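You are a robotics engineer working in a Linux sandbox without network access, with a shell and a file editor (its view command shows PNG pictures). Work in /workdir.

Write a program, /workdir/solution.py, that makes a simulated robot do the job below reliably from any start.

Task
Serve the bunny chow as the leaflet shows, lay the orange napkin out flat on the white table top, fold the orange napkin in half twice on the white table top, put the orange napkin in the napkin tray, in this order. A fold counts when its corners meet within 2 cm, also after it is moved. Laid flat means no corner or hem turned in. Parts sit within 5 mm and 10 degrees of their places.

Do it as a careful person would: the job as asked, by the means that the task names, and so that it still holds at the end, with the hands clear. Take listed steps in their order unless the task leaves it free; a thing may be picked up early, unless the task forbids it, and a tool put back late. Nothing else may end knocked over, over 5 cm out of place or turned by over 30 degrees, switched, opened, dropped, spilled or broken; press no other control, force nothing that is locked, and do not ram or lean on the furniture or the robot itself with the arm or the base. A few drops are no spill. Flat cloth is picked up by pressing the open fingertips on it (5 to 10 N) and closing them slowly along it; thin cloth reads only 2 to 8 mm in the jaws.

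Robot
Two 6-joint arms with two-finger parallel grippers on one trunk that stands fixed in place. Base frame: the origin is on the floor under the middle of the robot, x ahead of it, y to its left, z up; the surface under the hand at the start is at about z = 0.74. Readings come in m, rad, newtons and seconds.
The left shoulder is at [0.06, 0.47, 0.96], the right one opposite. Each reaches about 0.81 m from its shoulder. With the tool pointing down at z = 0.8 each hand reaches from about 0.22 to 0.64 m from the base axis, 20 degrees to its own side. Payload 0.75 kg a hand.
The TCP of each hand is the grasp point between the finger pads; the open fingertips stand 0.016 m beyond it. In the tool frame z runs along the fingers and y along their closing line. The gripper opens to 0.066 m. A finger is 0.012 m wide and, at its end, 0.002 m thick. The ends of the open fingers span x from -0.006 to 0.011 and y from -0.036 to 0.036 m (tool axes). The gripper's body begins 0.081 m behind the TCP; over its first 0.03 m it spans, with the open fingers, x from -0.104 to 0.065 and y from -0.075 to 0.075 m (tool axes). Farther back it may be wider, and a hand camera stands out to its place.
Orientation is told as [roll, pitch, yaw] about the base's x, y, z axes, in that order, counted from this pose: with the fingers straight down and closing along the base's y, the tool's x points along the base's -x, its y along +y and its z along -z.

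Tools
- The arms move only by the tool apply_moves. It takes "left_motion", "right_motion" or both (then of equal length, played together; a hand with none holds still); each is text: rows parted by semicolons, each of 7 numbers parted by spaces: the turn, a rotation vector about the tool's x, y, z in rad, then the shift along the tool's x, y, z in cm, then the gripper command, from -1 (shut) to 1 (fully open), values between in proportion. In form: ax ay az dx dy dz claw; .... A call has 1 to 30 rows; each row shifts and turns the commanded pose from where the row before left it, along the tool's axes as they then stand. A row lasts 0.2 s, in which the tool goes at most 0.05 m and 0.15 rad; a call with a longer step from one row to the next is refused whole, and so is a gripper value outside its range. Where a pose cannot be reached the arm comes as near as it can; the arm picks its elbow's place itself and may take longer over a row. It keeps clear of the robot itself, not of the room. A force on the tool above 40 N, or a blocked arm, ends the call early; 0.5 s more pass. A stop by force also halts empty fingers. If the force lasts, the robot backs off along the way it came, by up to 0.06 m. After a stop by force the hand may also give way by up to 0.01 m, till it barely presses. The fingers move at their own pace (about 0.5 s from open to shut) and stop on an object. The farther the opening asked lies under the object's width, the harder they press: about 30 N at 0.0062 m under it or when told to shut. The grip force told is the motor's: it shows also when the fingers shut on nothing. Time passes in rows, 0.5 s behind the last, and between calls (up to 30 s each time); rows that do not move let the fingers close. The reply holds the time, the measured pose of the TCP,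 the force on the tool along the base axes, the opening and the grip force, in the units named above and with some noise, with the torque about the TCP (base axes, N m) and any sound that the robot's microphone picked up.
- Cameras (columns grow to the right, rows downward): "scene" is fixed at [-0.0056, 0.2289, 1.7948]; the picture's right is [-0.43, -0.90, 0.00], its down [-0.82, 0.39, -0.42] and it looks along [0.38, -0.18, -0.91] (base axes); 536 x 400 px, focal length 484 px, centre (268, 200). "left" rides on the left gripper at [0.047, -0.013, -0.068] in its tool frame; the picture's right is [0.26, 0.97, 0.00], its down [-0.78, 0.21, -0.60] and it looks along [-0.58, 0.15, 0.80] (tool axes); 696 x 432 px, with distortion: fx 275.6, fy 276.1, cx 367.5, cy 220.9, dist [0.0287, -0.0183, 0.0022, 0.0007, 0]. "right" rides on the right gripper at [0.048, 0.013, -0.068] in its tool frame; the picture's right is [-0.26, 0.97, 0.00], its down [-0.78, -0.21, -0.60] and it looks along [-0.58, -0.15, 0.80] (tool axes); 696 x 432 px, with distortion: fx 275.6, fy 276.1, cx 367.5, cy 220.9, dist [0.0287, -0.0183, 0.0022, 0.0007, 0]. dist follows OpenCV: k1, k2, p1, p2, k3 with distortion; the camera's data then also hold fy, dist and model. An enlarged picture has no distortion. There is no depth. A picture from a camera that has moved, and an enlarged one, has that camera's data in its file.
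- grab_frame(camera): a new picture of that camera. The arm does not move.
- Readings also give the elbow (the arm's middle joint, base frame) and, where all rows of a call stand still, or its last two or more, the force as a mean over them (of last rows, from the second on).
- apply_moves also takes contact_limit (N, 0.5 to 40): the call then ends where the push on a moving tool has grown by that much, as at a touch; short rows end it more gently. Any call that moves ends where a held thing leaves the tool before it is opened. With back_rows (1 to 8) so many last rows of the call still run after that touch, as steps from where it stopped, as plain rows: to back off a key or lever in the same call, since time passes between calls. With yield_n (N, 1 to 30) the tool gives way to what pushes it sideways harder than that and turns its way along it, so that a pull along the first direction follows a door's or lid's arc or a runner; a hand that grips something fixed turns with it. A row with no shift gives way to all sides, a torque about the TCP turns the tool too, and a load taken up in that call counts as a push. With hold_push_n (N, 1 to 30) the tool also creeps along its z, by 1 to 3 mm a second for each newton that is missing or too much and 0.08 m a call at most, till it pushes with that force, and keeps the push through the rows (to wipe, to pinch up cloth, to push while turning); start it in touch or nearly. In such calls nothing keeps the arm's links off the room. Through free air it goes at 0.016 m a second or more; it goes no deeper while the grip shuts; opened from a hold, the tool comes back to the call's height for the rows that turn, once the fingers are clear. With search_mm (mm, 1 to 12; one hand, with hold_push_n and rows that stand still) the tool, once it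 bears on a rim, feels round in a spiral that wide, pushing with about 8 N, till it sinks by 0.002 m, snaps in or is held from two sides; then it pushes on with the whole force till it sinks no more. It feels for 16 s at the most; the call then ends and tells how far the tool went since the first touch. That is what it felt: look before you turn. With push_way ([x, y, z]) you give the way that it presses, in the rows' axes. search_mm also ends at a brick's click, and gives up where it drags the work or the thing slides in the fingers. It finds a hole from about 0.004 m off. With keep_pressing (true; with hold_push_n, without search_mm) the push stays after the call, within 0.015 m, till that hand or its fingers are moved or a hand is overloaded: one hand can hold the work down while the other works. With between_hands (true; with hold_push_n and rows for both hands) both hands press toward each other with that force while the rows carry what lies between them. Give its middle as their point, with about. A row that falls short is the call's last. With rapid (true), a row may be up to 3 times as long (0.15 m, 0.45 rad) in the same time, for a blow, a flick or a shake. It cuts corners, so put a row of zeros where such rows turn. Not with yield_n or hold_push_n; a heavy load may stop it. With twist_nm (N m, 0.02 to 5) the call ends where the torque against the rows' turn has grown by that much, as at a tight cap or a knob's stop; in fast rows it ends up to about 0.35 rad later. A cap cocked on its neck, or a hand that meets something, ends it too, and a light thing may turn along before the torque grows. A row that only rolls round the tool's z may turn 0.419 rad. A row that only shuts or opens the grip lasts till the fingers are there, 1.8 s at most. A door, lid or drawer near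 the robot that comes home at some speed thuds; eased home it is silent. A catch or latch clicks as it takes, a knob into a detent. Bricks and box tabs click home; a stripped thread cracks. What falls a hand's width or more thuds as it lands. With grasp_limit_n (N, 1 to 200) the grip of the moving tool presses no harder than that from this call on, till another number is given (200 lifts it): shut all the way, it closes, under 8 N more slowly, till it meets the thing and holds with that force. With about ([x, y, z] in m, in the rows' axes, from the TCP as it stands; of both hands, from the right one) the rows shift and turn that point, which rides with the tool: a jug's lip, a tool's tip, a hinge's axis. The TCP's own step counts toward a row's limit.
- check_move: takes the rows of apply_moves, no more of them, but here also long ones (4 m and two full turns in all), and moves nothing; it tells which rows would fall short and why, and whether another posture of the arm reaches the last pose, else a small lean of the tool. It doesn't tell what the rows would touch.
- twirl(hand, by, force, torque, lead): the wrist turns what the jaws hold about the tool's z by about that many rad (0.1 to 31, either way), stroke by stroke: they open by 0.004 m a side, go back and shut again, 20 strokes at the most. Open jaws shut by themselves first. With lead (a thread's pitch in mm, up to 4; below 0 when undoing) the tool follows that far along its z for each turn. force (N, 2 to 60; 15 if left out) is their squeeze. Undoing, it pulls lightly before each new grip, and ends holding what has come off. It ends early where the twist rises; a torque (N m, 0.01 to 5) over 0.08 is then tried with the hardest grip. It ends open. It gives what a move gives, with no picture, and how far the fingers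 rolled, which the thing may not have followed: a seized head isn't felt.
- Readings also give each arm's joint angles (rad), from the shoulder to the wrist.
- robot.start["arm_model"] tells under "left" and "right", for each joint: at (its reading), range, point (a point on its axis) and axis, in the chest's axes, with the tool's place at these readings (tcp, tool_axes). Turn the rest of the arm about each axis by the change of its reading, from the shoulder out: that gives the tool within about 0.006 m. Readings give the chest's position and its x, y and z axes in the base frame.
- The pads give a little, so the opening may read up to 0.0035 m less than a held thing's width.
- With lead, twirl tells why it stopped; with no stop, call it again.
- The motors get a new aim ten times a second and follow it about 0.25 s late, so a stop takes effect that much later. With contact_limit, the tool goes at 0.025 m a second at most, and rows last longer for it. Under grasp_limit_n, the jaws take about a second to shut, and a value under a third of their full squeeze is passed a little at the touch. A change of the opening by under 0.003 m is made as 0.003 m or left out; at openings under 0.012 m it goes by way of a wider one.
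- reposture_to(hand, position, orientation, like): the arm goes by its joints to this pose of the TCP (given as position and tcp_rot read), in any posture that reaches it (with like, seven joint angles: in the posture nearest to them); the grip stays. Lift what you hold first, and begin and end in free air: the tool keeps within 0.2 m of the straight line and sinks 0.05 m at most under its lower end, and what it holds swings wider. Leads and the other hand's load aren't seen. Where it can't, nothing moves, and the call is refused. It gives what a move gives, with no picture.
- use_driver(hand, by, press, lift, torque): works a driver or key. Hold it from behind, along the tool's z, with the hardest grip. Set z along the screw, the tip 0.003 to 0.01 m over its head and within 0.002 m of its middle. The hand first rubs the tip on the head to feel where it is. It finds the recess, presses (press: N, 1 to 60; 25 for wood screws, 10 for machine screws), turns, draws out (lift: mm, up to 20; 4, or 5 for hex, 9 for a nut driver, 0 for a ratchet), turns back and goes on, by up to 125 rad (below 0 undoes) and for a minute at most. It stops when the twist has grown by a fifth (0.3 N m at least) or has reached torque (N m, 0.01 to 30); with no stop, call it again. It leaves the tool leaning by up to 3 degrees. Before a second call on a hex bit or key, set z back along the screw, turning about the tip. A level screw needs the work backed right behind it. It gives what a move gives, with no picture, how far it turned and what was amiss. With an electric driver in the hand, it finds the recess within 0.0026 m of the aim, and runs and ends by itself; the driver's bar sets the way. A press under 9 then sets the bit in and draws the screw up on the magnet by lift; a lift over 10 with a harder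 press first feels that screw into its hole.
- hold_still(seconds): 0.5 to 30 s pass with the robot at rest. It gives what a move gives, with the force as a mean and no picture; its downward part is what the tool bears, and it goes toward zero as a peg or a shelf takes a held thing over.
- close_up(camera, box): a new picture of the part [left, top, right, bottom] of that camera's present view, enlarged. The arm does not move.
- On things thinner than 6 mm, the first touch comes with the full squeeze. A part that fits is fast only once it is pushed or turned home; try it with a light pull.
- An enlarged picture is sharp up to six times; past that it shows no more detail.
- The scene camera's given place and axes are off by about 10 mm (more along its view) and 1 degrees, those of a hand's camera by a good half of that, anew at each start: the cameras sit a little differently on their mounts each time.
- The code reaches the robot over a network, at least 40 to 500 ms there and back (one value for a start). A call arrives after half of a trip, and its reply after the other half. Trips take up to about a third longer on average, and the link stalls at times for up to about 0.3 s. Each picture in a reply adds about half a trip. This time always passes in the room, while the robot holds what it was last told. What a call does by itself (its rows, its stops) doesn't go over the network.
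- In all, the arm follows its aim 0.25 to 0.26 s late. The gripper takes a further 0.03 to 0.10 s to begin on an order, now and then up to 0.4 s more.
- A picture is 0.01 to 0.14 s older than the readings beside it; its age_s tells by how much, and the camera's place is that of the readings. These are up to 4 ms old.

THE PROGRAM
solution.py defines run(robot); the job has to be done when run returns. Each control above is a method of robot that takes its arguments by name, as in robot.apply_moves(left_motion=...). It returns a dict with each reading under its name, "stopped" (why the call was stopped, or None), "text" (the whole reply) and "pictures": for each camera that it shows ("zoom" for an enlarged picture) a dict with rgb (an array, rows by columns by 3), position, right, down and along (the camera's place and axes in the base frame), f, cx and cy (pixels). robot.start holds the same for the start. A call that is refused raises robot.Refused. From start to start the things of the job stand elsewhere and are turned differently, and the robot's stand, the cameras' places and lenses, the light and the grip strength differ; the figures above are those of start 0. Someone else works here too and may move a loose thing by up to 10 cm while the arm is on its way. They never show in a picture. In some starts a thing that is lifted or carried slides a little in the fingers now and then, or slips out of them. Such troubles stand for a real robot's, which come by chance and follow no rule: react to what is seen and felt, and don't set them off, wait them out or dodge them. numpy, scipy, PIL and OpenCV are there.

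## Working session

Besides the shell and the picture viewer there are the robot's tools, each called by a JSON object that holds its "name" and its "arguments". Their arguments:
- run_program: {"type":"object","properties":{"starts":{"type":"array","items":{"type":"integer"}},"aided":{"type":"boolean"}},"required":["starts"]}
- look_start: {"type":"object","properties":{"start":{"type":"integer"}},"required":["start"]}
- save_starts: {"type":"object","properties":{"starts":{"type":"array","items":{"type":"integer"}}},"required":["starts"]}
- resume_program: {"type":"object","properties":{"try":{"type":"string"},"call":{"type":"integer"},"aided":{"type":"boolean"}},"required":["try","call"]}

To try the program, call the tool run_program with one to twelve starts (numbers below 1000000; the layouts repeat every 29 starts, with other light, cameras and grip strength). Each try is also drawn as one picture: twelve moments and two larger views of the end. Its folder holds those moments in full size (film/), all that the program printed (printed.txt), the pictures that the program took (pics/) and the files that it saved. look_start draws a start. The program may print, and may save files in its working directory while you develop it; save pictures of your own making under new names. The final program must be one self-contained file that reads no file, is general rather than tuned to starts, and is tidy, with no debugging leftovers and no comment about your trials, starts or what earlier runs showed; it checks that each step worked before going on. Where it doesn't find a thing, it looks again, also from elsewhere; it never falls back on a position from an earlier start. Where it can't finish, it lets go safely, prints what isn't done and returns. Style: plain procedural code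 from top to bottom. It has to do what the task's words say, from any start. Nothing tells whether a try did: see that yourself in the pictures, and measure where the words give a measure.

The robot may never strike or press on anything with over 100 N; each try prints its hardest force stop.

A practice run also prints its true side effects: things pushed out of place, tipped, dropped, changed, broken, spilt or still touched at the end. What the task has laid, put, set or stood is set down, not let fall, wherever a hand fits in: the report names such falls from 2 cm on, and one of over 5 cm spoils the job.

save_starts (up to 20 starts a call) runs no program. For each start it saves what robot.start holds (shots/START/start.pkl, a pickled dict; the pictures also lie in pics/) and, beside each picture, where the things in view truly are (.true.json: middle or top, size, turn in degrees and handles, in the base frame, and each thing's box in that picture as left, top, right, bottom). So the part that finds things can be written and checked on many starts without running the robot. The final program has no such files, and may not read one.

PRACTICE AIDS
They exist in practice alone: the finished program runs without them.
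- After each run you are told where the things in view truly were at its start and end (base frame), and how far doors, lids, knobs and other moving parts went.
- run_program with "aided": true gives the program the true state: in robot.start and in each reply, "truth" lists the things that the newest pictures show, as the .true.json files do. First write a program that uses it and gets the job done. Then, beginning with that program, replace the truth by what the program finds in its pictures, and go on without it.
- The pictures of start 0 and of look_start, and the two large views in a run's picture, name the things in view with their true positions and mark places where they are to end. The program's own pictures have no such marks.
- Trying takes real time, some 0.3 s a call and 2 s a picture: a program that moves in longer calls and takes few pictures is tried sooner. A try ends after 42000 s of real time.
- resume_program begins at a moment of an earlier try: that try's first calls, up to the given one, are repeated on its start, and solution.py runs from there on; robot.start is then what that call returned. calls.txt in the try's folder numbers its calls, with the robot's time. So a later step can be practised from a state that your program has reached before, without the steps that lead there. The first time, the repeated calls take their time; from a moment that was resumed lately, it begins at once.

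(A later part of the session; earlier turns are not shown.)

```bash
cd /workdir && cat src/p5_serve.py src/p6_board.py
```

```text
# ---------------------------------------------------------------- finding things

def find_cloth(views, low, high, step=0.003):
    """The outline of the largest piece of orange cloth in this area."""
    points = at_height(grid(low, high, step), TABLE + 0.002)
    mask = np.nan_to_num(from_above(views, [likeness(view, "cloth") for view in views], points)) > 0.5
    for name in PLACE:
        if name in PATCH:
            mask &= distance_to(name, points)[0] > 0
    mask = cv2.morphologyEx(mask.astype(np.uint8), cv2.MORPH_OPEN, np.ones((3, 3), np.uint8))
    loops = cv2.findContours(mask, cv2.RETR_EXTERNAL, cv2.CHAIN_APPROX_NONE)[0]
    loop = max(loops, key=cv2.contourArea, default=None)
    if loop is None or cv2.contourArea(loop) * step ** 2 < 0.007:
        return None
    return points[loop[:, 0, 1], loop[:, 0, 0], :2]


def find_table_edge(views):
    """Where the table top begins, on the robot's side."""
    points = at_height(grid((0.1, -0.4), (0.45, 0.4), 0.003), TABLE)
    share = np.nan_to_num(from_above(views, [likeness(view, "table") for view in views], points)).mean(1)
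    return points[np.argmax(share > 0.6 * share.max()), 0, 0]


def find_things(views):
    """Find the leaflet, the table's edge, the loose parts and the napkin in pictures of the whole table."""
    if "leaflet" not in PLACE:
        place, score = find_leaflet(views)
        if score > 0.25:
            PLACE["leaflet"] = place
    JOB["edge"] = find_table_edge(views)
    loose = [name for name in SEATS if name not in JOB["done"]]
    for name in loose:
        PLACE.pop(name, None)
        LEVEL.pop(name, None)
    for name in loose:
        place, score = spot(views, name, (0.15, -0.75), (0.75, 0.4), avoid=[thing for thing in PLACE if thing in PATCH])
        if score > 0.35:
            PLACE[name] = place
    JOB["cloth"] = find_cloth(views, (0.15, -0.4), (0.8, 0.7))
    if JOB["cloth"] is not None:
        PLACE["heap"] = np.r_[JOB["cloth"].mean(0), 0.0]


def look_for(name):
    """Search for a part that is not where it was: first around there, then all over the table."""
    if name in PLACE:
        view = look_at(nearer_hand(PLACE[name]), PLACE[name], 0.3)
        measure(view, "board", 0.0)
        for level in (0.0, BOARD_TOP):
            LEVEL[name] = level
            if measure(view, name, 0.14, tilt=0.1) and (distance_to("board", at_height(PLACE[name], 0.0))[0] < 0) == (level > 0):
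                return True
    for shift in (0.03, -0.04):
        for hand in HANDS:
            travel(hand, overview_poses(hand, shift * SIDE[hand])[0])
        find_things(overview(HANDS, shift))
        if name in PLACE and measure(look_at(nearer_hand(PLACE[name]), PLACE[name], 0.22), name, 0.04):
            return True
    return False


# ---------------------------------------------------------------- planning the grasps

GRIP = {"loaf": 9, "plug": 6, "chutney": 20, "carrot": 20, "raita": 20, "spoon": 20}
BREAD = ("loaf", "plug")
HOVER = 0.05


def seat_of(name):
    """Where a part belongs, as [x, y, yaw]; the plug goes by the loaf that it closes."""
    if name == "plug":
        return PLACE["loaf"]
    return np.r_[laid(SEATS[name][:2], PLACE["board"]), PLACE["board"][2]]


def grasps_of(name):
    """Ways to hold a part, as rows of the hand's pose in the part's frame and the width held."""
    pitches, across = np.arange(-0.8, 0.81, 0.1), [-np.pi / 2, np.pi / 2]
    if name == "loaf":
        return combinations([0], [0], [0.04], [-0.07, 0, 0.07], pitches, across, [0.058])
    if name == "plug":
        return np.vstack([combinations([0], [0], [0.0155], [-0.12, 0, 0.12], pitches, yaws, [width])
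                          for yaws, width in ((across, 0.04), ([0, np.pi], 0.056))])
    if name == "spoon":
        return np.vstack([combinations([-0.04, -0.028, -0.015, 0.0], [0], [0.0028 + 0.01 * roll ** 2], [roll], pitches, [0, np.pi], [0.011])
                          for roll in (-0.4, -0.3, -0.15, 0, 0.15, 0.3, 0.4)])
    return combinations([0], [0], [0.017], [0], pitches, np.arange(24) * np.pi / 12, [0.0415])


def wide_enough(width):
    return np.minimum(OPENING, width + np.where(width < 0.02, 0.013, 0.02))


def holding_poses(hand, grasps, places, level):
    xy = places[..., :2] + grasps[..., :1] * way(places[..., 2])
    angles = grasps[..., 3:6] + places[..., 2:] * [0, 0, 1]
    return unwound(hand, np.concatenate([at_height(xy, TABLE + level + grasps[..., 2]), angles], -1))


def awkwardness(hand, poses, openings, skip):
    """The cost of working at these poses: 100 or more where they are out of reach or touch something."""
    cost = np.maximum(strain(hand, poses), strain(hand, backed(poses, HOVER)) / 2) + strain(hand, raised(poses, HOVER)) // 100 * 2
    cost[cost >= 50] = 200.0
    for opening in np.unique(openings):
        these = (cost < 50) & (openings == opening)
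        room = np.minimum(*(clearance(p[these], hand_points(opening), skip) for p in (poses, backed(poses, 0.025))))
        cost[these] += np.clip(1 - room / 0.014, 0, 9) ** 2 * 6 + 100 * (room < 0)
    return cost


def seat_choices(name):
    """Rows of the turns about the vertical, and about the spoon's handle, that a part may have over its seat."""
    turns = np.arange(0, 2 * np.pi, PERIOD.get(name, np.pi / 12))
    return combinations(turns, np.arange(-0.4, 0.41, 0.1) if name == "spoon" else [0.0])


def seat_costs(hand, name, grasps):
    """For each of these grasps and each seat choice, the cost of putting the part in its seat."""
    costs = []
    for yaw, roll in seat_choices(name):
        poses = holding_poses(hand, grasps, seat_of(name) + [0, 0, yaw], SEATS[name][2] + 0.004 * (name == "spoon"))
        poses[:, 3] += roll * np.cos(grasps[:, 5])
        costs.append(awkwardness(hand, poses, grasps[:, 6] + 0.007, (name, "board") + ("loaf",) * (name == "plug")) + 5 * abs(roll))
    return np.array(costs).T


def lean_costs(hand, grasps):
    return 6 * np.abs(grasps[:, 3]) + 2 * np.abs(grasps[:, 4]) + (hand == "left") + (grasps[:, 6] == 0.056)


def pick_choices(hand, name):
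    """The best grasps for a part where it lies, and their costs."""
    grasps, level = grasps_of(name), LEVEL.get(name, 0.0)
    under = ["board"] * (level > 0) + ["loaf"] * (level > 0.03)
    poses = holding_poses(hand, grasps, PLACE[name], level)
    cost = awkwardness(hand, poses, wide_enough(grasps[:, 6]), [name] + under) + lean_costs(hand, grasps)
    best = np.argsort(cost)[:60]
    return grasps[best], cost[best]


def plan_part(name):
    """The cost, hand and grasp of the best way to take a part straight to its seat."""
    plans = []
    for hand in HANDS:
        grasps, cost = pick_choices(hand, name)
        cost = cost + seat_costs(hand, name, grasps).min(1)
        plans.append((cost.min(), hand, grasps[cost.argmin()], None))
    return min(plans, key=lambda plan: plan[0])


def plan_relay(name):
    """The cost, hand, grasp and free place for a part that must be put down and taken anew on its way."""
    steps = np.arange(-0.175, 0.18, 0.025)
    places = PLACE[name] + combinations(steps, steps, np.arange(12) * np.pi / 6)
    points = at_height(places[:, None, :2] + np.linspace(-1, 1, 3)[:, None] * SIZE[name][0] * way(places[:, None, 2]), TABLE)
    room = [distance_to(thing, points)[0] for thing in PLACE if thing in SIZE and thing != name] + [points[..., 0] - JOB["edge"]]
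    if JOB["cloth"] is not None:
        room.append(length(points[..., None, :2] - JOB["cloth"][::4]).min(-1))
    room = np.min(room, axis=(0, 2)) - SIZE[name][1]
    places, onward = places[room > 0.015], []
    for hand in HANDS:
        grasps = grasps_of(name)[grasps_of(name)[:, 5] < np.pi + 0.1]
        cost = seat_costs(hand, name, grasps).min(1) + lean_costs(hand, grasps)
        onward += [cost[i] + 2 * strain(hand, holding_poses(hand, grasps[i], places, 0.0)) for i in np.argsort(cost)[:40]]
    onward = np.min(onward, 0) + 60 * np.maximum(0.05 - room[room > 0.015], 0)
    plans = [(200.0, None, None, None)]
    for hand in HANDS:
        for grasp, cost in list(zip(*pick_choices(hand, name)))[:8]:
            few = np.argsort(onward + strain(hand, holding_poses(hand, grasp, places, 0.0)))[:30]
            poses = holding_poses(hand, grasp, places[few], 0.0)
            cost = cost + onward[few] + awkwardness(hand, poses, np.full(len(few), grasp[6] + 0.01), [name])
            plans.append((cost.min(), hand, grasp, places[few[cost.argmin()]]))
    return min(plans, key=lambda plan: plan[0])


# ---------------------------------------------------------------- serving

def draw_out_board():
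    """If a seat lies too near the robot's deck, grip the board between two hollows and draw it out a little."""
    start = PLACE["board"]
    for pull in (0.0, 0.015, 0.03, 0.042):
        PLACE["board"] = start + [pull, 0, 0]
        upright = {name: grasps_of(name)[np.abs(grasps_of(name)[:, 3:5]).sum(1) < 0.01] for name in ("loaf", "chutney", "spoon")}
        if all(min(seat_costs(hand, name, grasps[:12]).min() for hand in HANDS) < 1.2 for name, grasps in upright.items()):
            break
    PLACE["board"] = start
    if not pull:
        return
    hand = "right"
    measure(look_at(hand, start, 0.3), "board", 0.14)
    pairs = np.array([(seat_of(a)[:2], seat_of(b)[:2]) for a in DISHES for b in DISHES if a != b])
    poses = unwound(hand, np.c_[at_height(pairs.mean(1), TABLE + 0.0105), np.zeros((6, 2)), heading(pairs[:, 0] - pairs[:, 1]) + np.pi / 2])
    pose = poses[(awkwardness(hand, poses, np.full(6, 0.056), ["board"]) - poses[:, 0]).argmin()]
    travel(hand, raised(pose, 0.04), 0.056)
    lower({hand: pose}, [0.02, 0.008, 0.0])
    set_opening([hand], 0.0, grasp_limit_n=25)
    set_opening([hand], 0.0)
    print('   board grip', gap(hand), pull)  #D
    creep({hand: pose + [pull, 0, 0, 0, 0, 0]}, pace=0.005)
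    let_go(hand, 0.04)
    measure(look_at(hand, start + [pull, 0, 0], 0.3), "board", 0.06)
    print('   board', PLACE['board'] - start)  #D


def let_go(hand, width):
    """Open the fingers and draw back; where they catch in a hollow, ease them out of it first."""
    opening, start = min(OPENING, width + 0.008), where(hand)
    for rise in (0.005, 0.01, 0.015):
        set_opening([hand], opening, 2)
        if gap(hand) < opening - 0.003:
            set_opening([hand], opening, 2)
        if gap(hand) > opening - 0.003:
            break
        print('   CAUGHT', gap(hand))  #D
        set_opening([hand], 0.0)
        creep({hand: raised(start, rise)})
    else:
        set_opening([hand], opening, 2)
    glide({hand: backed(ARM[hand]["goal"], HOVER + 0.02)}, pace=0.012)
    renew_aim(hand)


def pick_up(name, hand, grasp):
    """Take a part with this grasp.  Gives its origin and axes in the tool's frame, or None."""
    level, above = LEVEL.get(name, 0.0), SIZE[name][3] - grasp[2]
    planned = holding_poses(hand, grasp, PLACE[name], level)
    park(other(hand))
    travel(hand, backed(planned, HOVER + above), OPENING)
    fit = measure(look(hand), name, 0.03, tilt=0.1 if level and name != "plug" else 0.008)
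    if not fit:
        look_for(name)
        return None
    pose = holding_poses(hand, grasp, PLACE[name], level)
    if length(pose[:2] - planned[:2]) > 0.015 or abs(pose[5] - planned[5]) > 0.25:
        return None
    if level:
        pose[:2] += fit["axes"][:2, 2] * (grasp[2] + above / 2)
        pose[2] = max(pose[2], TABLE + BOARD_TOP + 0.001)
    glide({hand: backed(pose, above + 0.024)}, pace=0.012, opening=wide_enough(grasp[6]))
    for back in (above + 0.012, above / 4 + 0.003, 0.0):
        creep({hand: backed(pose, back)})
    trim([hand], 0.002, 2)
    set_opening([hand], 0.0, grasp_limit_n=GRIP[name])
    set_opening([hand], 0.0)
    print('   grip', name, hand, grasp.round(2), gap(hand), JOB['reply'][hand + '_grasp_force'], ((where(hand) - pose) * 1e3).round(1)[:3])  #D
    if not grasp[6] * (0.7 if name in BREAD else 1.0) - 0.004 < gap(hand) < grasp[6] + 0.005:
        let_go(hand, grasp[6])
        return None
    now = where(hand)
    origin, axes = attitude(now).T @ (body_of(name)[1] - now[:3]), attitude(now).T @ fit["axes"]
    origin[1] = -grasp[2] * axes[1, 2]
    LEVEL.pop(name, None)
    glide({hand: raised(pose, 0.035)}, pace=0.012)
    return None if has_lost(hand, name, grasp) else (origin, axes)


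def pose_for(hand, hold, place, level, roll=0.0):
    """The hand's pose at which what it holds is at this place."""
    axes, pivot = turn(2, place[2]) @ turn(0, roll), np.array([0, 0, 0.006])
    tool = axes @ hold[1].T
    return make_pose(hand, at_height(place, TABLE + level) + pivot - axes @ pivot - tool @ hold[0], tool)


def see_held(view, name, hold, width):
    """Fit the part between the fingers, which squash the bread.  Gives its origin and axes in the tool's frame."""
    tip, tool = view["tool"]
    closing = np.abs(hold[1][1])
    squash = 1 - closing ** 2 * (1 - view["gap"] / width) * (name in BREAD)
    fits = [fit_shape(view, lambda eye: edges_of(name, eye / squash) * np.r_[squash, squash, 1, 1, 1],
                      tip + tool @ (hold[0] + shift), tool @ hold[1], np.r_[0.004 - 0.003 * closing, 0.015 + 0.05 * closing],
                      reaches=(16, 10, 6, 4, 3))
            for shift in ([0, 0, 0], [0, 0, 0.007], [0.005, 0, 0], [-0.005, 0, 0])]
    fit = max(fits, key=lambda fit: fit["met"] * (1.15 if fit is fits[0] else 1))
    print('   held', name, fit['met'], round(fit['share'], 2), ((tool.T @ (fit["origin"] - tip) - hold[0]) * 1e3).round(1), np.degrees(spin_of(tool.T @ fit['axes'] @ hold[1].T)).round(1))  #D
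    return (tool.T @ (fit["origin"] - tip), tool.T @ fit["axes"]) if fit["share"] > 0.45 and fit["met"] > 20 else hold


def held_body(view, name, hold):
    tip, tool = view["tool"]
    return [(name, tip + tool @ hold[0], tool @ hold[1])]


def load_of(name, hold):
    """What travel() has to know of a held part."""
    points = np.vstack([at_height(loop[::4], z) for rings in BODIES[name] for loop, z in rings])
    return dict(load=hold[0] + points @ hold[1].T, skip=[name], pace=0.025)


def has_lost(hand, name, grasp):
    """True if the part has left the fingers; it is then thought to lie under them."""
    if gap(hand) > grasp[6] / 2:
        return False
    print('   LOST', name, where(hand))  #D
    PLACE[name] = np.r_[where(hand)[:2], PLACE[name][2]]
    glide({hand: raised(where(hand), 0.03)})
    renew_aim(hand)
    look_for(name)
    return True


def wiggle(hand):
    """Circle the fingertips from the wrist, so that a part that rests on the rim of its seat slips in."""
    pose, steps = ARM[hand]["goal"], np.arange(1, 19)
    arm = attitude(pose)[:, 2] * (WRIST + TIP[2])
    swings = [spin(at_height(size * way(angle), 0.0)) for size, angle in zip(np.interp(steps, [0, 9, 16, 18], [0.012, 0.028, 0.028, 0]), steps * 0.85)]
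    play({hand: [np.r_[make_pose(hand, pose[:3] + swing @ arm - arm, swing @ attitude(pose)), 0.0] for swing in swings]})


def see_board_past(hand, name, hold):
    """Measure the board, looking past the part in the hand."""
    for aside in (0.12, -0.12, 0.0):
        view = look_at(hand, PLACE["board"][:2] + [0, aside], 0.28, **load_of(name, hold))
        held = held_body(view, name, hold)
        fit = measure(view, "board", 0.0, held) or measure(view, "board", 0.14, held)
        if fit:
            return fit
    return None


def aim_at_seat(name, hand, grasp, hold):
    """Carry the held part over its seat and aim it by sight.  Gives the pose in which it
    will sit, its turn there and how it lies in the hand, or None if it is lost on the way."""
    seen = None
    for _ in range(3):
        yaw, roll = seat_choices(name)[seat_costs(hand, name, grasp[None])[0].argmin()]
        planned = pose_for(hand, hold, seat_of(name) + [0, 0, yaw], SEATS[name][2], roll)
        travel(hand, raised(planned, 0.035 if name == "plug" else 0.05), **load_of(name, hold))
        if has_lost(hand, name, grasp):
            return None
        view = look(hand)
        hold = see_held(view, name, hold, grasp[6])
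        seen = measure(view, "board", 0.0, held_body(view, name, hold)) or seen
        if name == "plug":
            seen = measure(view, "loaf", 0.0, held_body(view, name, hold)) or seen
        pose = pose_for(hand, hold, seat_of(name) + [0, 0, yaw], SEATS[name][2], roll)
        print('   aim', ((pose - planned) * 1e3).round(1), seen and (seen['met'], round(float(seen['share']), 2))); aim_truth(view, name, hold)  #D
        if not seen:
            seen = see_board_past(hand, name, hold)
        elif length(pose[:2] - planned[:2]) < 0.015:
            break
    # The fingertips stay above the rim of the seat.
    pose[2] = max(pose[2], TABLE + (SEATS["loaf"][2] + SIZE["loaf"][3] + 0.005 if name == "plug" else BOARD_TOP))
    return pose, yaw, hold


def went_in(name, hand, grasp, hold, pose):
    """Ease the held part into its seat.  False if it is felt or seen to catch on the rim."""
    for height in (0.006, 0.0015):
        creep({hand: raised(pose, height)})
    if name != "plug":
        press([hand], 3.0, 0.007)
        print('   pressed', ((where(hand) - pose) * 1e3).round(1)[:3], round(push_felt(hand), 1), end='')  #D
        wiggle(hand)
    print('   end', ((where(hand) - pose) * 1e3).round(1)[:3], round(push_felt(hand), 1))  #D
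    high = where(hand)[2] - pose[2]
    if name == "spoon":
        return creep({hand: raised(where(hand), 0.002)})
    if name in DISHES:
        return high < 0.0035
    origin, axes = see_held(look(hand), name, hold, grasp[6])
    seat_truth(name)  #D
    return high < 0.006 and length(spin_of(axes @ hold[1].T)[:2]) < 0.07


def put_in_seat(name, hand, grasp, hold):
    """Set the held part down in its seat, aiming anew where it catches.  False if it is lost on the way."""
    for tries_left in (2, 1, 0):
        aim = aim_at_seat(name, hand, grasp, hold)
        if aim is None:
            return False
        pose, yaw, hold = aim
        lower({hand: pose}, [0.028, 0.02, 0.012])
        trim([hand], 0.0007)
        if has_lost(hand, name, grasp):
            return False
        if went_in(name, hand, grasp, hold, pose) or not tries_left:
            break
        glide({hand: raised(pose, 0.03)}, pace=0.012)
    LEVEL[name], PLACE[name] = SEATS[name][2], seat_of(name) + [0, 0, yaw]
    let_go(hand, grasp[6])
    return True


def put_aside(name, hand, grasp, hold, place):
    pose = pose_for(hand, hold, place, 0.0)
    travel(hand, raised(pose, 0.03), **load_of(name, hold))
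    if not has_lost(hand, name, grasp):
        lower({hand: pose}, [0.012, 0.002])
        press([hand], 2.0, 0.01)
        PLACE[name] = place
        let_go(hand, grasp[6])


def misfit(hand, name):
    """Look at a part on the board.  Under 1 if it sits well in its seat."""
    set_opening([hand], OPENING)
    for distance in (0.0, 0.2, 0.27):
        view = look_at(hand, seat_of(name), distance) if distance else look(hand)
        base = measure(view, "board", distance / 5)
        if name == "plug":
            base = measure(view, "loaf", 0.0)
            PLACE[name][:2] = PLACE["loaf"][:2]
        fit = measure(view, name, 0.0, tilt=0.008 if name == "plug" else 0.15)
        if base and fit:
            turned = wrap(PLACE[name][2] - seat_of(name)[2], PERIOD.get(name, 1e-9))
            high = (fit["origin"][2] - base["origin"][2] - SEATS[name][2]) * (name != "plug")
            print('   seen', (own_frame(seat_of(name), PLACE[name]) * 1e3).round(1), 'yaw %.1f high %.1f tilt %.1f share %.2f' % (np.degrees(turned), high * 1e3, np.degrees(np.arccos(fit['axes'][2, 2])), fit['share']), distance)  #D
            aside, lean = length(PLACE[name][:2] - seat_of(name)[:2]), length(fit["axes"][:2, 2])
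            if name == "spoon":
                return max(aside / 0.0046, abs(turned) / 0.12, high / 0.006, lean / 0.13)
            return max(aside / 0.0035, abs(turned) / 0.1, high / 0.0028, lean / 0.055)
    look_for(name)
    return 9.0


def serve(name):
    """Bring one part to its seat.  True once it is seen to sit there."""
    puts = 0
    for _ in range(12):
        if name not in PLACE and not look_for(name):
            return False
        part, (cost, hand, grasp, place) = name, plan_part(name)
        if cost > 12:
            cost, hand, grasp, place = min(plan_relay(name), (cost + 2, hand, grasp, place), key=lambda plan: plan[0])
        neighbours = [thing for thing in SEATS if thing in PLACE and thing != name and thing not in JOB["done"]]
        if cost > 100 and neighbours:
            part = min(neighbours, key=lambda thing: length(PLACE[thing][:2] - PLACE[name][:2]))
            cost, hand, grasp, place = plan_relay(part)
        if cost > 100:
            return False
        hold = pick_up(part, hand, grasp)
        if hold and place is not None:
            put_aside(part, hand, grasp, hold, place)
        elif hold and put_in_seat(name, hand, grasp, hold):
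            puts += 1
            r = misfit(hand, name)
            seat_truth(name)  #D
            if r < (1.0 if puts < 3 else 1.8):
                return True
    return False


# ---------------------------------------------------------------- making room for the napkin

NAPKIN = 0.298


def napkin_spot():
    """The middle of the place where the napkin is to be spread: before the leaflet, beside the tray."""
    farthest = PLACE["leaflet"][0] if "leaflet" in PLACE else JOB["edge"] + 0.41
    x = min(max(JOB["edge"] + 0.185, 0.42), farthest - 0.185)
    return np.array([max(x, 0.365), min(0.03, outline("tray")[:, 1].min() - 0.19)])


def see_board():
    """Measure the board, looking farther around where it has been moved."""
    hand = nearer_hand(PLACE["board"])
    for distance, reach in ((0.3, 0.04), (0.36, 0.14)):
        view = look_at(hand, PLACE["board"], distance)
        if measure(view, "board", 0.0) or measure(view, "board", reach):
            return True
    return False


def push_poses(hand, sign):
    """Leaning poses with both fingertips at the side of the board from which it is pushed to the left (1) or right (-1)."""
    yaw = PLACE["board"][2]
    push = sign * np.pi / 2 + wrap(yaw - sign * np.pi / 2, np.pi / 2)
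    touch = PLACE["board"][:2] - SIZE["board"][int(abs(np.cos(push - yaw)) < 0.7)] * way(push)
    return unwound(hand, [[*touch, TABLE + 0.007, 0.0, -lean * np.cos(flip), push + flip]
                          for lean in np.arange(0.2, 1.05, 0.1) for flip in (0.0, np.pi)])


def slide_board(target):
    """Push the board, with what is on it, sideways to this point.  True once it is seen there."""
    for _ in range(8):
        if not see_board():
            return False
        ahead, aside = np.clip(target[:2] - PLACE["board"][:2], -0.06, 0.06)
        print('   slide', PLACE['board'], target)  #D
        if abs(aside) < 0.012:
            return True
        sign, plans = np.sign(aside), []
        before = np.array([0, -0.014 * sign, 0, 0, 0, 0])
        after = np.array([np.clip(ahead, -0.2 * abs(aside), 0.2 * abs(aside)), aside, 0, 0, 0, 0])
        for hand in HANDS:
            poses = push_poses(hand, sign)
            cost = (awkwardness(hand, poses, np.full(len(poses), OPENING), ["board", "heap"]) + np.abs(poses[:, 4])
                    + strain(hand, poses + before) + strain(hand, poses + after))
            plans.append((cost.min(), hand, cost.argmin()))
        cost, hand, choice = min(plans)
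        if cost > 100:
            return False
        planned = push_poses(hand, sign)[choice]
        print('   push', hand, planned, cost)  #D
        park(other(hand))
        travel(hand, raised(planned + before, 0.06), OPENING)
        measure(look(hand), "board", 0.14)
        pose = push_poses(hand, sign)[choice]
        if length(pose[:2] - planned[:2]) < 0.015:
            lower({hand: pose + before}, [0.03, 0.012, 0.0])
            creep({hand: pose + after}, pace=0.005)
            glide({hand: [pose + after + before, raised(pose + after + before, 0.07)]}, pace=0.012)
            renew_aim(hand)
            settle("board", PLACE["board"] + after[:3])
    return False


def make_room():
    """Push the board to the right until the napkin has room beside it."""
    excess = outline("board")[:, 1].max() - (JOB["spot"][1] - 0.195)
    return excess < 0.012 or slide_board(PLACE["board"][:2] - [0, excess])
```

```bash
cd /workdir && cat e29.py e31.py e33.py e34.py; cat show.sh; cat off.py; cat src/p3_survey.py
```

```text
def RUN(): return int(_os.getcwd().split('/')[-1][:3])
def side(tag,target,hand='right',r=0.07):
    v=look(hand);u=project(v,np.array([target]))[0];s=r*276/length(v['eye']-target)
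    p=JOB['robot'].close_up(camera=hand,box=[int(max(0,u[0]-s*1.3)),int(max(0,u[1]-s)),int(min(696,u[0]+s*1.3)),int(min(432,u[1]+s))])['pictures']['zoom']
    _DEV['n']+=1;cv2.imwrite('x%02d_%s.png'%(_DEV['n'],tag),p['rgb'][...,::-1])
def midv(Q,opening,force,ys,lean=0.35):
    fw=unit((Q[[0,3]]-Q[[1,2]])[:,:2].sum(0));place=np.r_[Q[:,:2].mean(0),heading(fw)]
    H=list(ys);one=len(H)==1
    print('VARIANT mid',opening,force,ys)
    def PP(a,h,o=0.0): return {k:cloth_pose(k,laid([a,ys[k]],place),h,place[2]+SIDE[k]*np.pi/2*(-1 if one else 1),o,-0.2 if one else lean)[0] for k in H}
    def G(r): glide({k:[p[k] for p in r] for k in H},0.015)
    P=PP(0,0,opening);hover(P)
    if one: travel('right',np.r_[laid([0,-.24],place),.79,0,-.55,place[2]+np.pi/2],OPENING)
    tg=lambda z:np.r_[laid([0,-.075],place),TABLE+z]
    pinch(P,opening,force);nap('   pinched')
    if one: side('pinched',tg(.01))
    G([PP(0,0.07)]);nap('   70')
    if one: side('70',tg(.04))
    G([PP(0,0.15)])
    if one: side('150',tg(.08),r=.09)
    G([PP(-0.08,0.165)]);nap('   165')
    G([PP(a,h) for a,h in((-0.06,0.13),(-0.02,0.095),(0.03,0.05),(0.065,0.022))])
    rows=[{h:np.r_[p,o] for h,p in PP(a,0.022).items()} for a,o in zip(np.linspace(.068,.09,4),(0,.044,.044,.044))]
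    play({h:[r[h] for r in rows] for h in H});set_opening(H,.044);lift_off(H)
    if one: side('laid',tg(.0),r=.09)
    JOB['cloth']=place[:2]+circle(.1);lies_in_layers(4);checkpoint('f2')
_pinch=pinch
def classical(Q,inside,opening,force):
    global pinch
    print('VARIANT classical',inside,opening,force)
    HEM_GRIPS[2]=(inside,opening,-1,0.3)
    pinch=lambda p,o,f:_pinch(p,o,force)
    fold(Q,2);lies_in_layers(4);checkpoint('f2')
def rel(tag=''):
    n=truth('orange napkin');C=np.array(n['own_corners']);D=length(C[:,None]-C[None])
    u=unit(C[:,:2].mean(0)-np.array(n['centre'][:2]));a=heading(u)+np.pi/4;R=(C-C[3]);R[:,:2]=np.c_[R[:,:2]@way(a),R[:,:2]@way(a+np.pi/2)]
    print(tag,'max %d'%round(D.max()*1e3),'rel',' '.join('%d,%d,%d'%tuple(np.round(r*1e3)) for r in R[:3]),'c3',(C[3]*1e3-[0,0,740]).round(),'open',n['lies_open'],'top',round(n['top_z']*1e3-740))
def pat(hand,points,yaw,level=0.006,force=5.0):
    for p in points:
        P={hand:cloth_pose(hand,p,level,yaw)[0]}
        glide({hand:[raised(ARM[hand]['goal'],0.0),raised(P[hand],0.045)]},pace=0.02,opening=0.0)
        lower(P,[0.025,0.01,0.002]);press(P,force,0.012);lift_off(P,0.045)
def carry(forward,quarter,inside,opening,force,flatten=False,aside=0.0):
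    print('VARIANT carry',quarter,inside,opening,force,flatten,aside);rel('start')
    hand,start='left',cloth_box()
    if flatten:
        hover({hand:cloth_pose(hand,start[:2],0.0,start[2])[0]})
        pat(hand,[laid([-0.062,y],start) for y in (0.05,0.0,-0.05)],start[2]);rel('flattened')
    measure(look_at(hand,PLACE['tray'],0.3),'tray',0.14)
    tray=np.r_[PLACE['tray'][:2],wrap(PLACE['tray'][2],np.pi/2)]
    start[2]+=quarter*np.pi/2
    end=np.r_[np.clip(laid([0.0,-0.2],tray)[0],JOB['edge']+0.12,0.48),outline('tray')[:,1].min()-0.12,tray[2]]
    end[0]=max(end[0],0.36)
    slide([{hand:cloth_pose(hand,place[:2],0.0,place[2]-quarter*np.pi/4,OPENING)[0]} for place in np.linspace(start,end,7)],OPENING)
    JOB['cloth']=end[:2]+circle(0.1);see_napkin();rel('spun')
    box=cloth_box();box[2]=tray[2]+(wrap(box[2]-tray[2],np.pi/2) if quarter%1==0 else wrap(box[2]-tray[2]+np.pi/4,np.pi/2))
    reach=own_frame(box,JOB['cloth']);edge=np.median(reach[(np.abs(reach[:,0]-aside)<(0.02 if quarter%1==0 else 0.004))&(reach[:,1]>0),1])
    pose,cost=cloth_pose(hand,laid([aside,edge-inside+opening/2],box),0.0,box[2],opening)
    if opening>inside: pose[3]-=0.1
    hover({hand:pose});pinch({hand:pose},opening,force);rel('   pinched')
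    def over(ahead,height): return cloth_pose(hand,laid([aside,ahead],tray),height,tray[2])[0]
    glide({hand:[raised(pose,0.05)+np.r_[0.02*way(box[2]+np.pi/2),0,0,0,0],over(-0.1,0.07)]},pace=0.015);rel('   rim');snap('rim','left')
    last=0.078-inside
    glide({hand:[over(last-0.025,0.05),over(last,0.018)]},pace=0.015);rel('   in')
    set_opening([hand],0.04,3);lift_off([hand]);rel('   let go');snap('let','left')
    pat(hand,[laid([x,last+inside/2],tray) for x in (-0.045,0.045)],tray[2],0.011);rel('TRAY')
    topmap('tray',[look_at('left',PLACE['tray'],.25)],PLACE['tray'],.13)
V={}
def corner_pose(hand,corner):
    hem,side=corner[2]+SIDE[hand]*np.pi/4,corner[2]-SIDE[hand]*np.pi/4
    plans=[]
    for twist in np.arange(-0.6,0.61,0.15):
        inset=np.array([V['aside'],V['outer']])+V['opening']/2*np.abs([np.sin(twist),np.cos(twist)])
        pose,cost=cloth_pose(hand,corner[:2]+inset@way(np.array([hem,side])),0.0,hem+twist,V['opening'],LEAN)
        plans.append((pose,cost+4*abs(twist)))
    return min(plans,key=lambda plan:plan[1])
def tips(tag,hand='left'):
    p=JOB['robot'].close_up(camera=hand,box=[250,110,500,330])['pictures']['zoom'];_DEV['n']+=1;cv2.imwrite('x%02d_%s.png'%(_DEV['n'],tag),p['rgb'][...,::-1])
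def lay_once():
    print('VARIANT',V)
    views=see_napkin();pair=corner_pair(views);nap('heap')
    hover({h:corner_pose(h,pair[h])[0] for h in HANDS})
    seen={h:closer_corner(h,pair[h]) for h in HANDS}
    poses={h:corner_pose(h,seen[h])[0] for h in HANDS};print('   twist',[round(float(wrap(poses[h][5]-seen[h][2]-SIDE[h]*np.pi/4)),2) for h in HANDS])
    tips('before');pinch(poses,V['opening'],V['force']);nap('   pinched');tips('pinched')
    place,span=np.r_[JOB['spot'],0.0],min(0.22,hands_span())
    glide_pair([{h:raised(where(h),0.04) for h in HANDS},pair_poses(place,span,-0.11,0.31)],0.02)
    span=stretch(place,span,-0.11,0.31);nap('   hang %.3f'%span);tips('hang')
    end=0.149-V['outer']-V['opening']/2-0.004
    glide_pair([pair_poses(place,span,a,h) for a,h in((-0.163,0.29),(-0.078,0.188),(0.022,0.104),(end+0.006,0.05))],0.02)
    glide_pair([pair_poses(place,span,end,0.02)],0.01);nap('   low');tips('low')
    poses=pair_poses(place,span,end,0.0,PINCH/3)
    lower(poses,[0.014,0.003]);press(poses,4.0,0.012)
    steps=np.linspace(0.3,1,8)[:,None];o=V['opening']+0.01
    play({h:np.r_[ARM[h]['goal'],0.0]+steps*np.r_[o/2,0,0,0,0,0,o] for h in poses});lift_off(poses)
    JOB['cloth']=JOB['spot']+circle(0.1);vs,Q=top('laid');JOB['Q']=Q;checkpoint('laid')
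def run(robot):
    resume(robot,'071','room')
    V.update(zip(('outer','opening','aside','force'),[(.005,.036,.013,7.),(.018,.048,.013,9.),(.018,.048,.024,9.)][(RUN()-92)%3]))
    try: lay_once()
    finally: dump()
#!/bin/bash
# show.sh N: dev.txt of the newest N runs, and a montage with one row for each
cd /workdir; R=$(ls -d runs/* | tail -$1); for r in $R; do echo "== $r"; cat $r/dev.txt | cut -c1-${4:-230}; done
python3 - "${2:-330}" "${3:-x*}" $R <<'P'
import sys,cv2,numpy as np,glob
H=int(sys.argv[1]);rows=[]
for r in sys.argv[3:]:
    ims=[]
    for f in sorted(glob.glob(r+'/'+sys.argv[2]+'.png')):
        i=cv2.imread(f);i=cv2.resize(i,(int(H*i.shape[1]/i.shape[0]),H),interpolation=cv2.INTER_AREA);cv2.putText(i,r.split('start')[1]+':'+f.split('/')[-1][1:-4],(2,14),0,.5,(0,120,0),2);ims.append(i)
    rows+=ims
L=[[]]
for i in rows:
    if sum(k.shape[1] for k in L[-1])+i.shape[1]>2000: L.append([])
    L[-1].append(i)
L=[np.hstack(l) for l in L];W=max(r.shape[1] for r in L)
cv2.imwrite('v/a.png',np.vstack([np.pad(r,((0,0),(0,W-r.shape[1]),(0,0))) for r in L]))
P
# offline helpers
import pickle, copy, cv2, numpy as np
from lib import *
import lib
from mont import mont
np.set_printoptions(precision=4, suppress=True, linewidth=170)
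def load(run):
    d=pickle.load(open(f'/workdir/runs/{run}/log.pkl','rb'))
    ARM.clear();ARM.update(d['arm']);PLACE.clear();PLACE.update(d['place']);JOB.update(d.get('job',{}))
    return d
def view_of(e):
    JOB['reply']=e['reply'];v=make_view(e['hand'],e['picture']);v['truth']=e.get('truth');v['tag']=e.get('tag');return v
def draw(view,pts,col=(0,255,0),im=None,s=1):
    im=cv2.resize(view['rgb'][...,::-1],None,fx=s,fy=s,interpolation=cv2.INTER_CUBIC) if im is None else im
    for p in project(view,pts):
        if np.abs(p).max()<3000: cv2.circle(im,(int((p[0]+.5)*s*16-8),int((p[1]+.5)*s*16-8)),10,col,-1,cv2.LINE_AA,4)
    return im
def crop(im,view,pts,s,m=15):
    p=project(view,pts);a=np.maximum(p.min(0)-m,0)*s;b=(p.max(0)+m)*s
    return im[int(a[1]):int(b[1]),int(a[0]):int(b[0])]


# ---------------------------------------------------------------- calibration

FAULT_SPREAD = np.r_[0.02, 0.012, 0.012, 0.05, 0.04, 0.06, 0.008, 0.008, 0.008, [0.012] * 3, [0.01] * 3]
LOOSE = np.array([0.03, 0.03, 0.02, 0.1, 0.1, 0.15])


def finger_edges():
    rows = []
    for sign in (-1, 1):
        end, near, far = (finger_points(OPENING, sign, back) for back in (0.0, 0.03, 0.045))
        for a, b, count in ((near[0], end[0], 14), (end[1], end[2], 7), (end[2], far[2], 14)):
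            points = a + np.linspace(0.15, 0.85, count)[:, None] * (b - a)
            rows.append(np.c_[points, np.tile(np.r_[sign * unit(b - a), -4, 0, 0], (count, 1))])
    return np.vstack(rows)


def sighting(view, name, fit, floor):
    """A fit, kept as the shape's pose in the camera's frame with a matrix that weighs errors in it."""
    spread = np.linalg.inv(fit["information"] + np.diag(1 / LOOSE ** 2)) + np.diag(np.square(floor))
    return dict(hand=view["hand"], joints=view["joints"], name=name, weigh=np.linalg.inv(np.linalg.cholesky(spread)),
                origin=view["axes"].T @ (fit["origin"] - view["eye"]), axes=view["axes"].T @ fit["axes"])


def sight_fingers(hand, views):
    """Find the open fingers, which stay dark in all pictures; they show where the camera truly sits."""
    tone = np.zeros_like(views[0]["tone"])
    tone[..., 0] = np.minimum(np.max([view["tone"][..., 0] for view in views], 0), 0.7)
    view = dict(views[0], tone=tone, eye=ARM[hand]["mount"][0], axes=ARM[hand]["mount"][1])
    edges, shifts = finger_edges(), np.arange(-0.03, 0.0301, 0.002)
    shifts = np.stack(np.meshgrid(shifts, shifts, shifts), -1).reshape(-1, 1, 3)
    pixels = project(view, edges[:, :3] + shifts)
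    across = 4 * unit(project(view, edges[:, :3] + 0.001 * edges[:, 3:6] + shifts) - pixels)[..., ::-1] * [-1, 1]
    light = cv2.GaussianBlur(tone[..., 0], (0, 0), 2.5)
    score = (sample(light, pixels + across, 0.3) - sample(light, pixels - across, 0.3)).mean(1)
    fit = fit_shape(view, lambda eye: edges, shifts[score.argmax(), 0], np.eye(3), [0.01] * 3 + [0.012] * 3,
                    free=view["inside"] > 0)
    return [sighting(view, "fingers", fit, [0.0001] * 3 + [0.004, 0.004, 0.002])] if fit["share"] > 0.7 else []


def calibrate(sightings):
    """Find both arms' faults, with the places of the board and the tray, from all sightings.
    Gives each sighting's remaining error."""
    names = sorted({s["name"] for s in sightings} - {"fingers"})

    def errors(x):
        rows = []
        for s in sightings:
            fault = x[:15] if s["hand"] == "left" else x[15:30]
            if s["name"] == "fingers":
                tool = origin, axes = np.zeros(3), np.eye(3)
            else:
                tool = true_tool(s["hand"], s["joints"], fault)
                origin, axes = lying_at(x[30:].reshape(-1, 3)[names.index(s["name"])])
            eye, camera = camera_at(s["hand"], *tool, fault)
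            rows.append(s["weigh"] @ np.r_[axes.T @ (eye + camera @ s["origin"] - origin), spin_of(axes.T @ camera @ s["axes"])])
        return np.array(rows)

    def cost(x):
        rows = errors(x)
        return np.r_[(rows / (1 + (rows ** 2).sum(1, keepdims=True) / 25) ** 0.25).ravel(), x[:30] / np.tile(FAULT_SPREAD, 2)]

    start = np.concatenate([ARM[hand]["fault"] for hand in HANDS] + [PLACE[name] for name in names])
    x = least_squares(cost, start, x_scale=0.01, max_nfev=20, ftol=1e-4).x
    for hand, fault in zip(HANDS, (x[:15], x[15:30])):
        aimed = joints_for(hand, ARM[hand]["goal"])
        ARM[hand]["fault"] = fault
        tcp, axes = true_tool(hand, aimed, fault)
        ARM[hand]["goal"] = make_pose(hand, tcp + axes @ TIP, axes)
    PLACE.update(zip(names, x[30:].reshape(-1, 3)))
    return length(errors(x))


def sight_things(view):
    """Measure the board and the tray in one picture, near where they are thought to lie."""
    found = []
    for name, period, floor in (("board", np.pi, [0.0003] * 3 + [0.002] * 3), ("tray", np.pi / 2, [0.001] * 3 + [0.006] * 3)):
        if shown(view, outline(name)) > 0.45 and length(view["eye"][:2] - PLACE[name][:2]) < 0.33:
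            guess, _ = spot([view], name, PLACE[name][:2] - 0.04, PLACE[name][:2] + 0.04)
            guess[2] = PLACE[name][2] + wrap(guess[2] - PLACE[name][2], period)
            fits = [fit_thing(view, name, *lying_at(place), LOOSE, reaches=(16, 10, 6, 3, 2, 2)) for place in (PLACE[name], guess)]
            fit = max(fits, key=lambda fit: fit["met"])
            if fit["met"] > (110 if name == "board" else 80) and fit["share"] > 0.55:
                found.append(sighting(view, name, fit, floor))
    return found


def aim_camera(hand, target, distance, angles):
    """Poses with these angles that show the target in the free part of the hand's picture."""
    poses = np.c_[np.zeros((len(angles), 3)), angles]
    axes = attitude(poses)
    offset, mounted = camera_at(hand, np.zeros(3), np.eye(3), ARM[hand]["fault"])
    ray = mounted @ unit(np.array([0.0, -0.42, 1.0]))
    poses[:, :3] = target - axes @ (offset + distance * ray - TIP)
    return poses


def calibration_poses(hand, name, count):
    """Poses as unlike each other as may be, all of which show this thing."""
    target = at_height(PLACE[name], TABLE)
    angles = np.stack(np.meshgrid([-0.35, 0, 0.35], np.arange(-0.7, 0.6, 0.2),
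                                  bearing(hand, target) + np.arange(-1.8, 1.9, 0.45)), -1).reshape(-1, 3)
    poses = np.vstack([aim_camera(hand, target, distance, angles) for distance in (0.26, 0.33)])
    poses = poses[reachable(hand, poses) & (poses[:, 2] > 0.9) & (poses[:, 0] > 0.22) & (poses[:, 0] < 0.44)]
    joints = joints_for(hand, poses) * [2, 2, 2, 1, 1, 0.6]
    chosen = [int(np.abs(poses[:, 3:5]).sum(1).argmin())] if len(poses) else []
    while 0 < len(chosen) < min(count, len(poses)):
        chosen.append(int(length(joints[:, None] - joints[chosen]).min(1).argmax()))
    return list(poses[chosen][np.argsort(poses[chosen, 5])])


def overview_poses(hand, shift):
    side = SIDE[hand]
    return [np.array([x, side * y + shift, z, 0.0, pitch, -0.26 * side])
            for x, y, z, pitch in ((0.28, 0.3, 1.06, 0.15), (0.39, 0.22, 1.06, 0.05), (0.46, 0.32, 1.06, -0.15))]


def overview(hands, shift):
    """Pictures of the whole table from high up."""
    views = []
    for step in range(3):
        glide({hand: overview_poses(hand, shift * SIDE[hand])[step] for hand in hands}, opening=OPENING)
        views += [look(hand) for hand in hands]
    return views


def find_board_and_tray(views):
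    """Find both roughly, and which way round the board lies."""
    for name in ("board", "tray"):
        PLACE[name], score = spot(views, name, (0.15, -0.7), (0.65, 0.8))
        if score < 0.25:
            return False
    PLACE["board"] = max((PLACE["board"] + [0, 0, half] for half in (0, np.pi)), key=lambda place: sum(
        fit_thing(view, "board", *lying_at(place), LOOSE, reaches=(10, 6, 3, 2))["met"] for view in views))
    return True


def survey(shift):
    """Look over the table and calibrate both arms on the fingers, the board and the tray.
    Gives the pictures taken, or none if they do not agree."""
    views = overview(HANDS, shift)
    for hand in HANDS:
        ARM[hand]["white"] = np.median([view["white"] for view in views if view["hand"] == hand], 0)
    sightings = [s for hand in HANDS for s in sight_fingers(hand, [view for view in views if view["hand"] == hand])]
    if sightings:
        calibrate(sightings)
    if not find_board_and_tray([place_view(view) for view in views]):
        return []
    sightings += [s for view in views for s in sight_things(view)]
    for plan in ({"right": ("board", 6), "left": ("tray", 4)}, {"left": ("board", 4)}):
        if sightings:
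            calibrate(sightings)
        poses = {hand: calibration_poses(hand, *plan[hand]) if hand in plan else [rest_pose(hand)] for hand in HANDS}
        for step in range(max(len(p) for p in poses.values())):
            glide({hand: poses[hand][step] for hand in HANDS if step < len(poses[hand])})
            for hand in plan:
                if step < len(poses[hand]):
                    views.append(look(hand))
                    sightings += sight_things(views[-1])
    sound = [s for s, error in zip(sightings, calibrate(sightings)) if error < 9] if sightings else []
    if len(sound) < 0.7 * len(sightings) or any(sum(s["hand"] == hand for s in sound) < 5 for hand in HANDS):
        return []
    calibrate(sound)
    return [place_view(view) for view in views]
```

```bash
cd /workdir && cat runs/092_start0/dev.txt runs/095_start5/dev.txt | cut -c1-220; ls runs/092_start0 runs/095_start5; cat mt.py; python3 mt.py 520 'runs/092_start0/x*laid*' 'runs/095_start5/x*laid*'; cat e32.py
```

```text
VARIANT {'outer': 0.005, 'opening': 0.036, 'aside': 0.013, 'force': 7.0}
heap 447,205,1 422,133,9 506,51,1 531,258,3 open 0.28 top 65 d01,12,23,30,02,13 [77, 118, 209, 99, 165, 166]
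   corner left [-0.002  0.004  0.08   0.051]
   corner right [ 0.002 -0.006  0.    -0.024]
   twist [-0.0, 0.0]
   touch [(array([ 2. , -2.1,  0.5]), 9.2), (array([3.1, 2.7, 4.6]), 6.3)] gap [0.002, 0.0024]
   pinched 447,205,1 422,133,9 494,71,0 513,256,0 open 0.28 top 60 d01,12,23,30,02,13 [77, 95, 186, 83, 142, 153]
   hang 0.274 331,171,57 279,-99,56 303,-123,308 322,165,306 open 0.11 top 321 d01,12,23,30,02,13 [275, 254, 289, 249, 388, 366]
   low 314,187,1 298,-102,1 536,-125,6 558,160,15 open 0.84 top 28 d01,12,23,30,02,13 [289, 239, 286, 246, 383, 369]
laid 317,192,1 298,-98,1 577,-119,1 586,163,1 open 0.92 top 13 d01,12,23,30,02,13 [291, 280, 282, 271, 405, 389]
   Q [0.   0.92 0.96 0.62] [278. 269. 288. 277.] area 0.885
checkpoint laid call 286 time 431.5
VARIANT {'outer': 0.005, 'opening': 0.036, 'aside': 0.013, 'force': 7.0}
heap 442,82,0 400,23,14 485,-80,1 515,132,3 open 0.29 top 69 d01,12,23,30,02,13 [74, 134, 214, 89, 168, 159]
   corner left [-0.002  0.     0.08   0.062]
   corner right [-0.004  0.     0.     0.108]
   twist [0.0, 0.0]
   touch [(array([ 1.2, -0.7,  4.8]), 8.0), (array([ 1.1, -0.9,  3.4]), 6.1)] gap [0.0023, 0.0064]
   pinched 442,82,0 399,24,13 475,-61,0 516,124,2 open 0.31 top 64 d01,12,23,30,02,13 [73, 115, 189, 85, 147, 154]
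   hang 0.242 339,187,91 288,-57,57 308,-108,307 318,148,288 open 0.14 top 333 d01,12,23,30,02,13 [252, 256, 257, 202, 367, 310]
   low 345,212,3 300,-72,1 539,-109,13 552,144,1 open 0.81 top 31 d01,12,23,30,02,13 [288, 242, 254, 218, 375, 332]
laid 344,212,2 300,-72,1 575,-108,1 603,158,6 open 0.9 top 16 d01,12,23,30,02,13 [287, 277, 268, 265, 395, 380]
   Q [0.   0.63 0.94 0.56] [274. 262. 295. 276.] area 0.874
checkpoint laid call 281 time 496.7
runs/092_start0:
calls.txt
ck_laid.pkl
dev.txt
film.png
log.pkl
printed.txt
solution.py
x01_before.png
x02_pinched.png
x03_hang.png
x04_low.png
x05_laid.png

runs/095_start5:
calls.txt
ck_laid.pkl
dev.txt
film.png
log.pkl
printed.txt
solution.py
x01_before.png
x02_pinched.png
x03_hang.png
x04_low.png
x05_laid.png
import sys,cv2,numpy as np,glob
H=int(sys.argv[1]);ims=[]
for p in sys.argv[2:]:
    for f in sorted(glob.glob(p)):
        i=cv2.imread(f);i=cv2.resize(i,(int(H*i.shape[1]/i.shape[0]),H),interpolation=cv2.INTER_AREA);cv2.putText(i,f.split('start')[-1].replace('/',':')[:-4],(2,14),0,.5,(0,120,0),2);ims.append(i)
L=[[]]
for i in ims:
    if sum(k.shape[1] for k in L[-1])+i.shape[1]>2000: L.append([])
    L[-1].append(i)
L=[np.hstack(l) for l in L];W=max(r.shape[1] for r in L)
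cv2.imwrite('v/a.png',np.vstack([np.pad(r,((0,0),(0,W-r.shape[1]),(0,0))) for r in L]))
def run(robot):
    resume(robot,'079','f2')
    try:
        carry(np.array([1.,0]),*{86:(1,.046,.058,16.),87:(-1,.046,.058,16.),88:(0,.046,.058,16.),89:(0.5,.05,.06,16.),90:(1,.022,.036,16.,True),91:(1,.106,.064,18.)}[RUN()])
    finally: dump()
```

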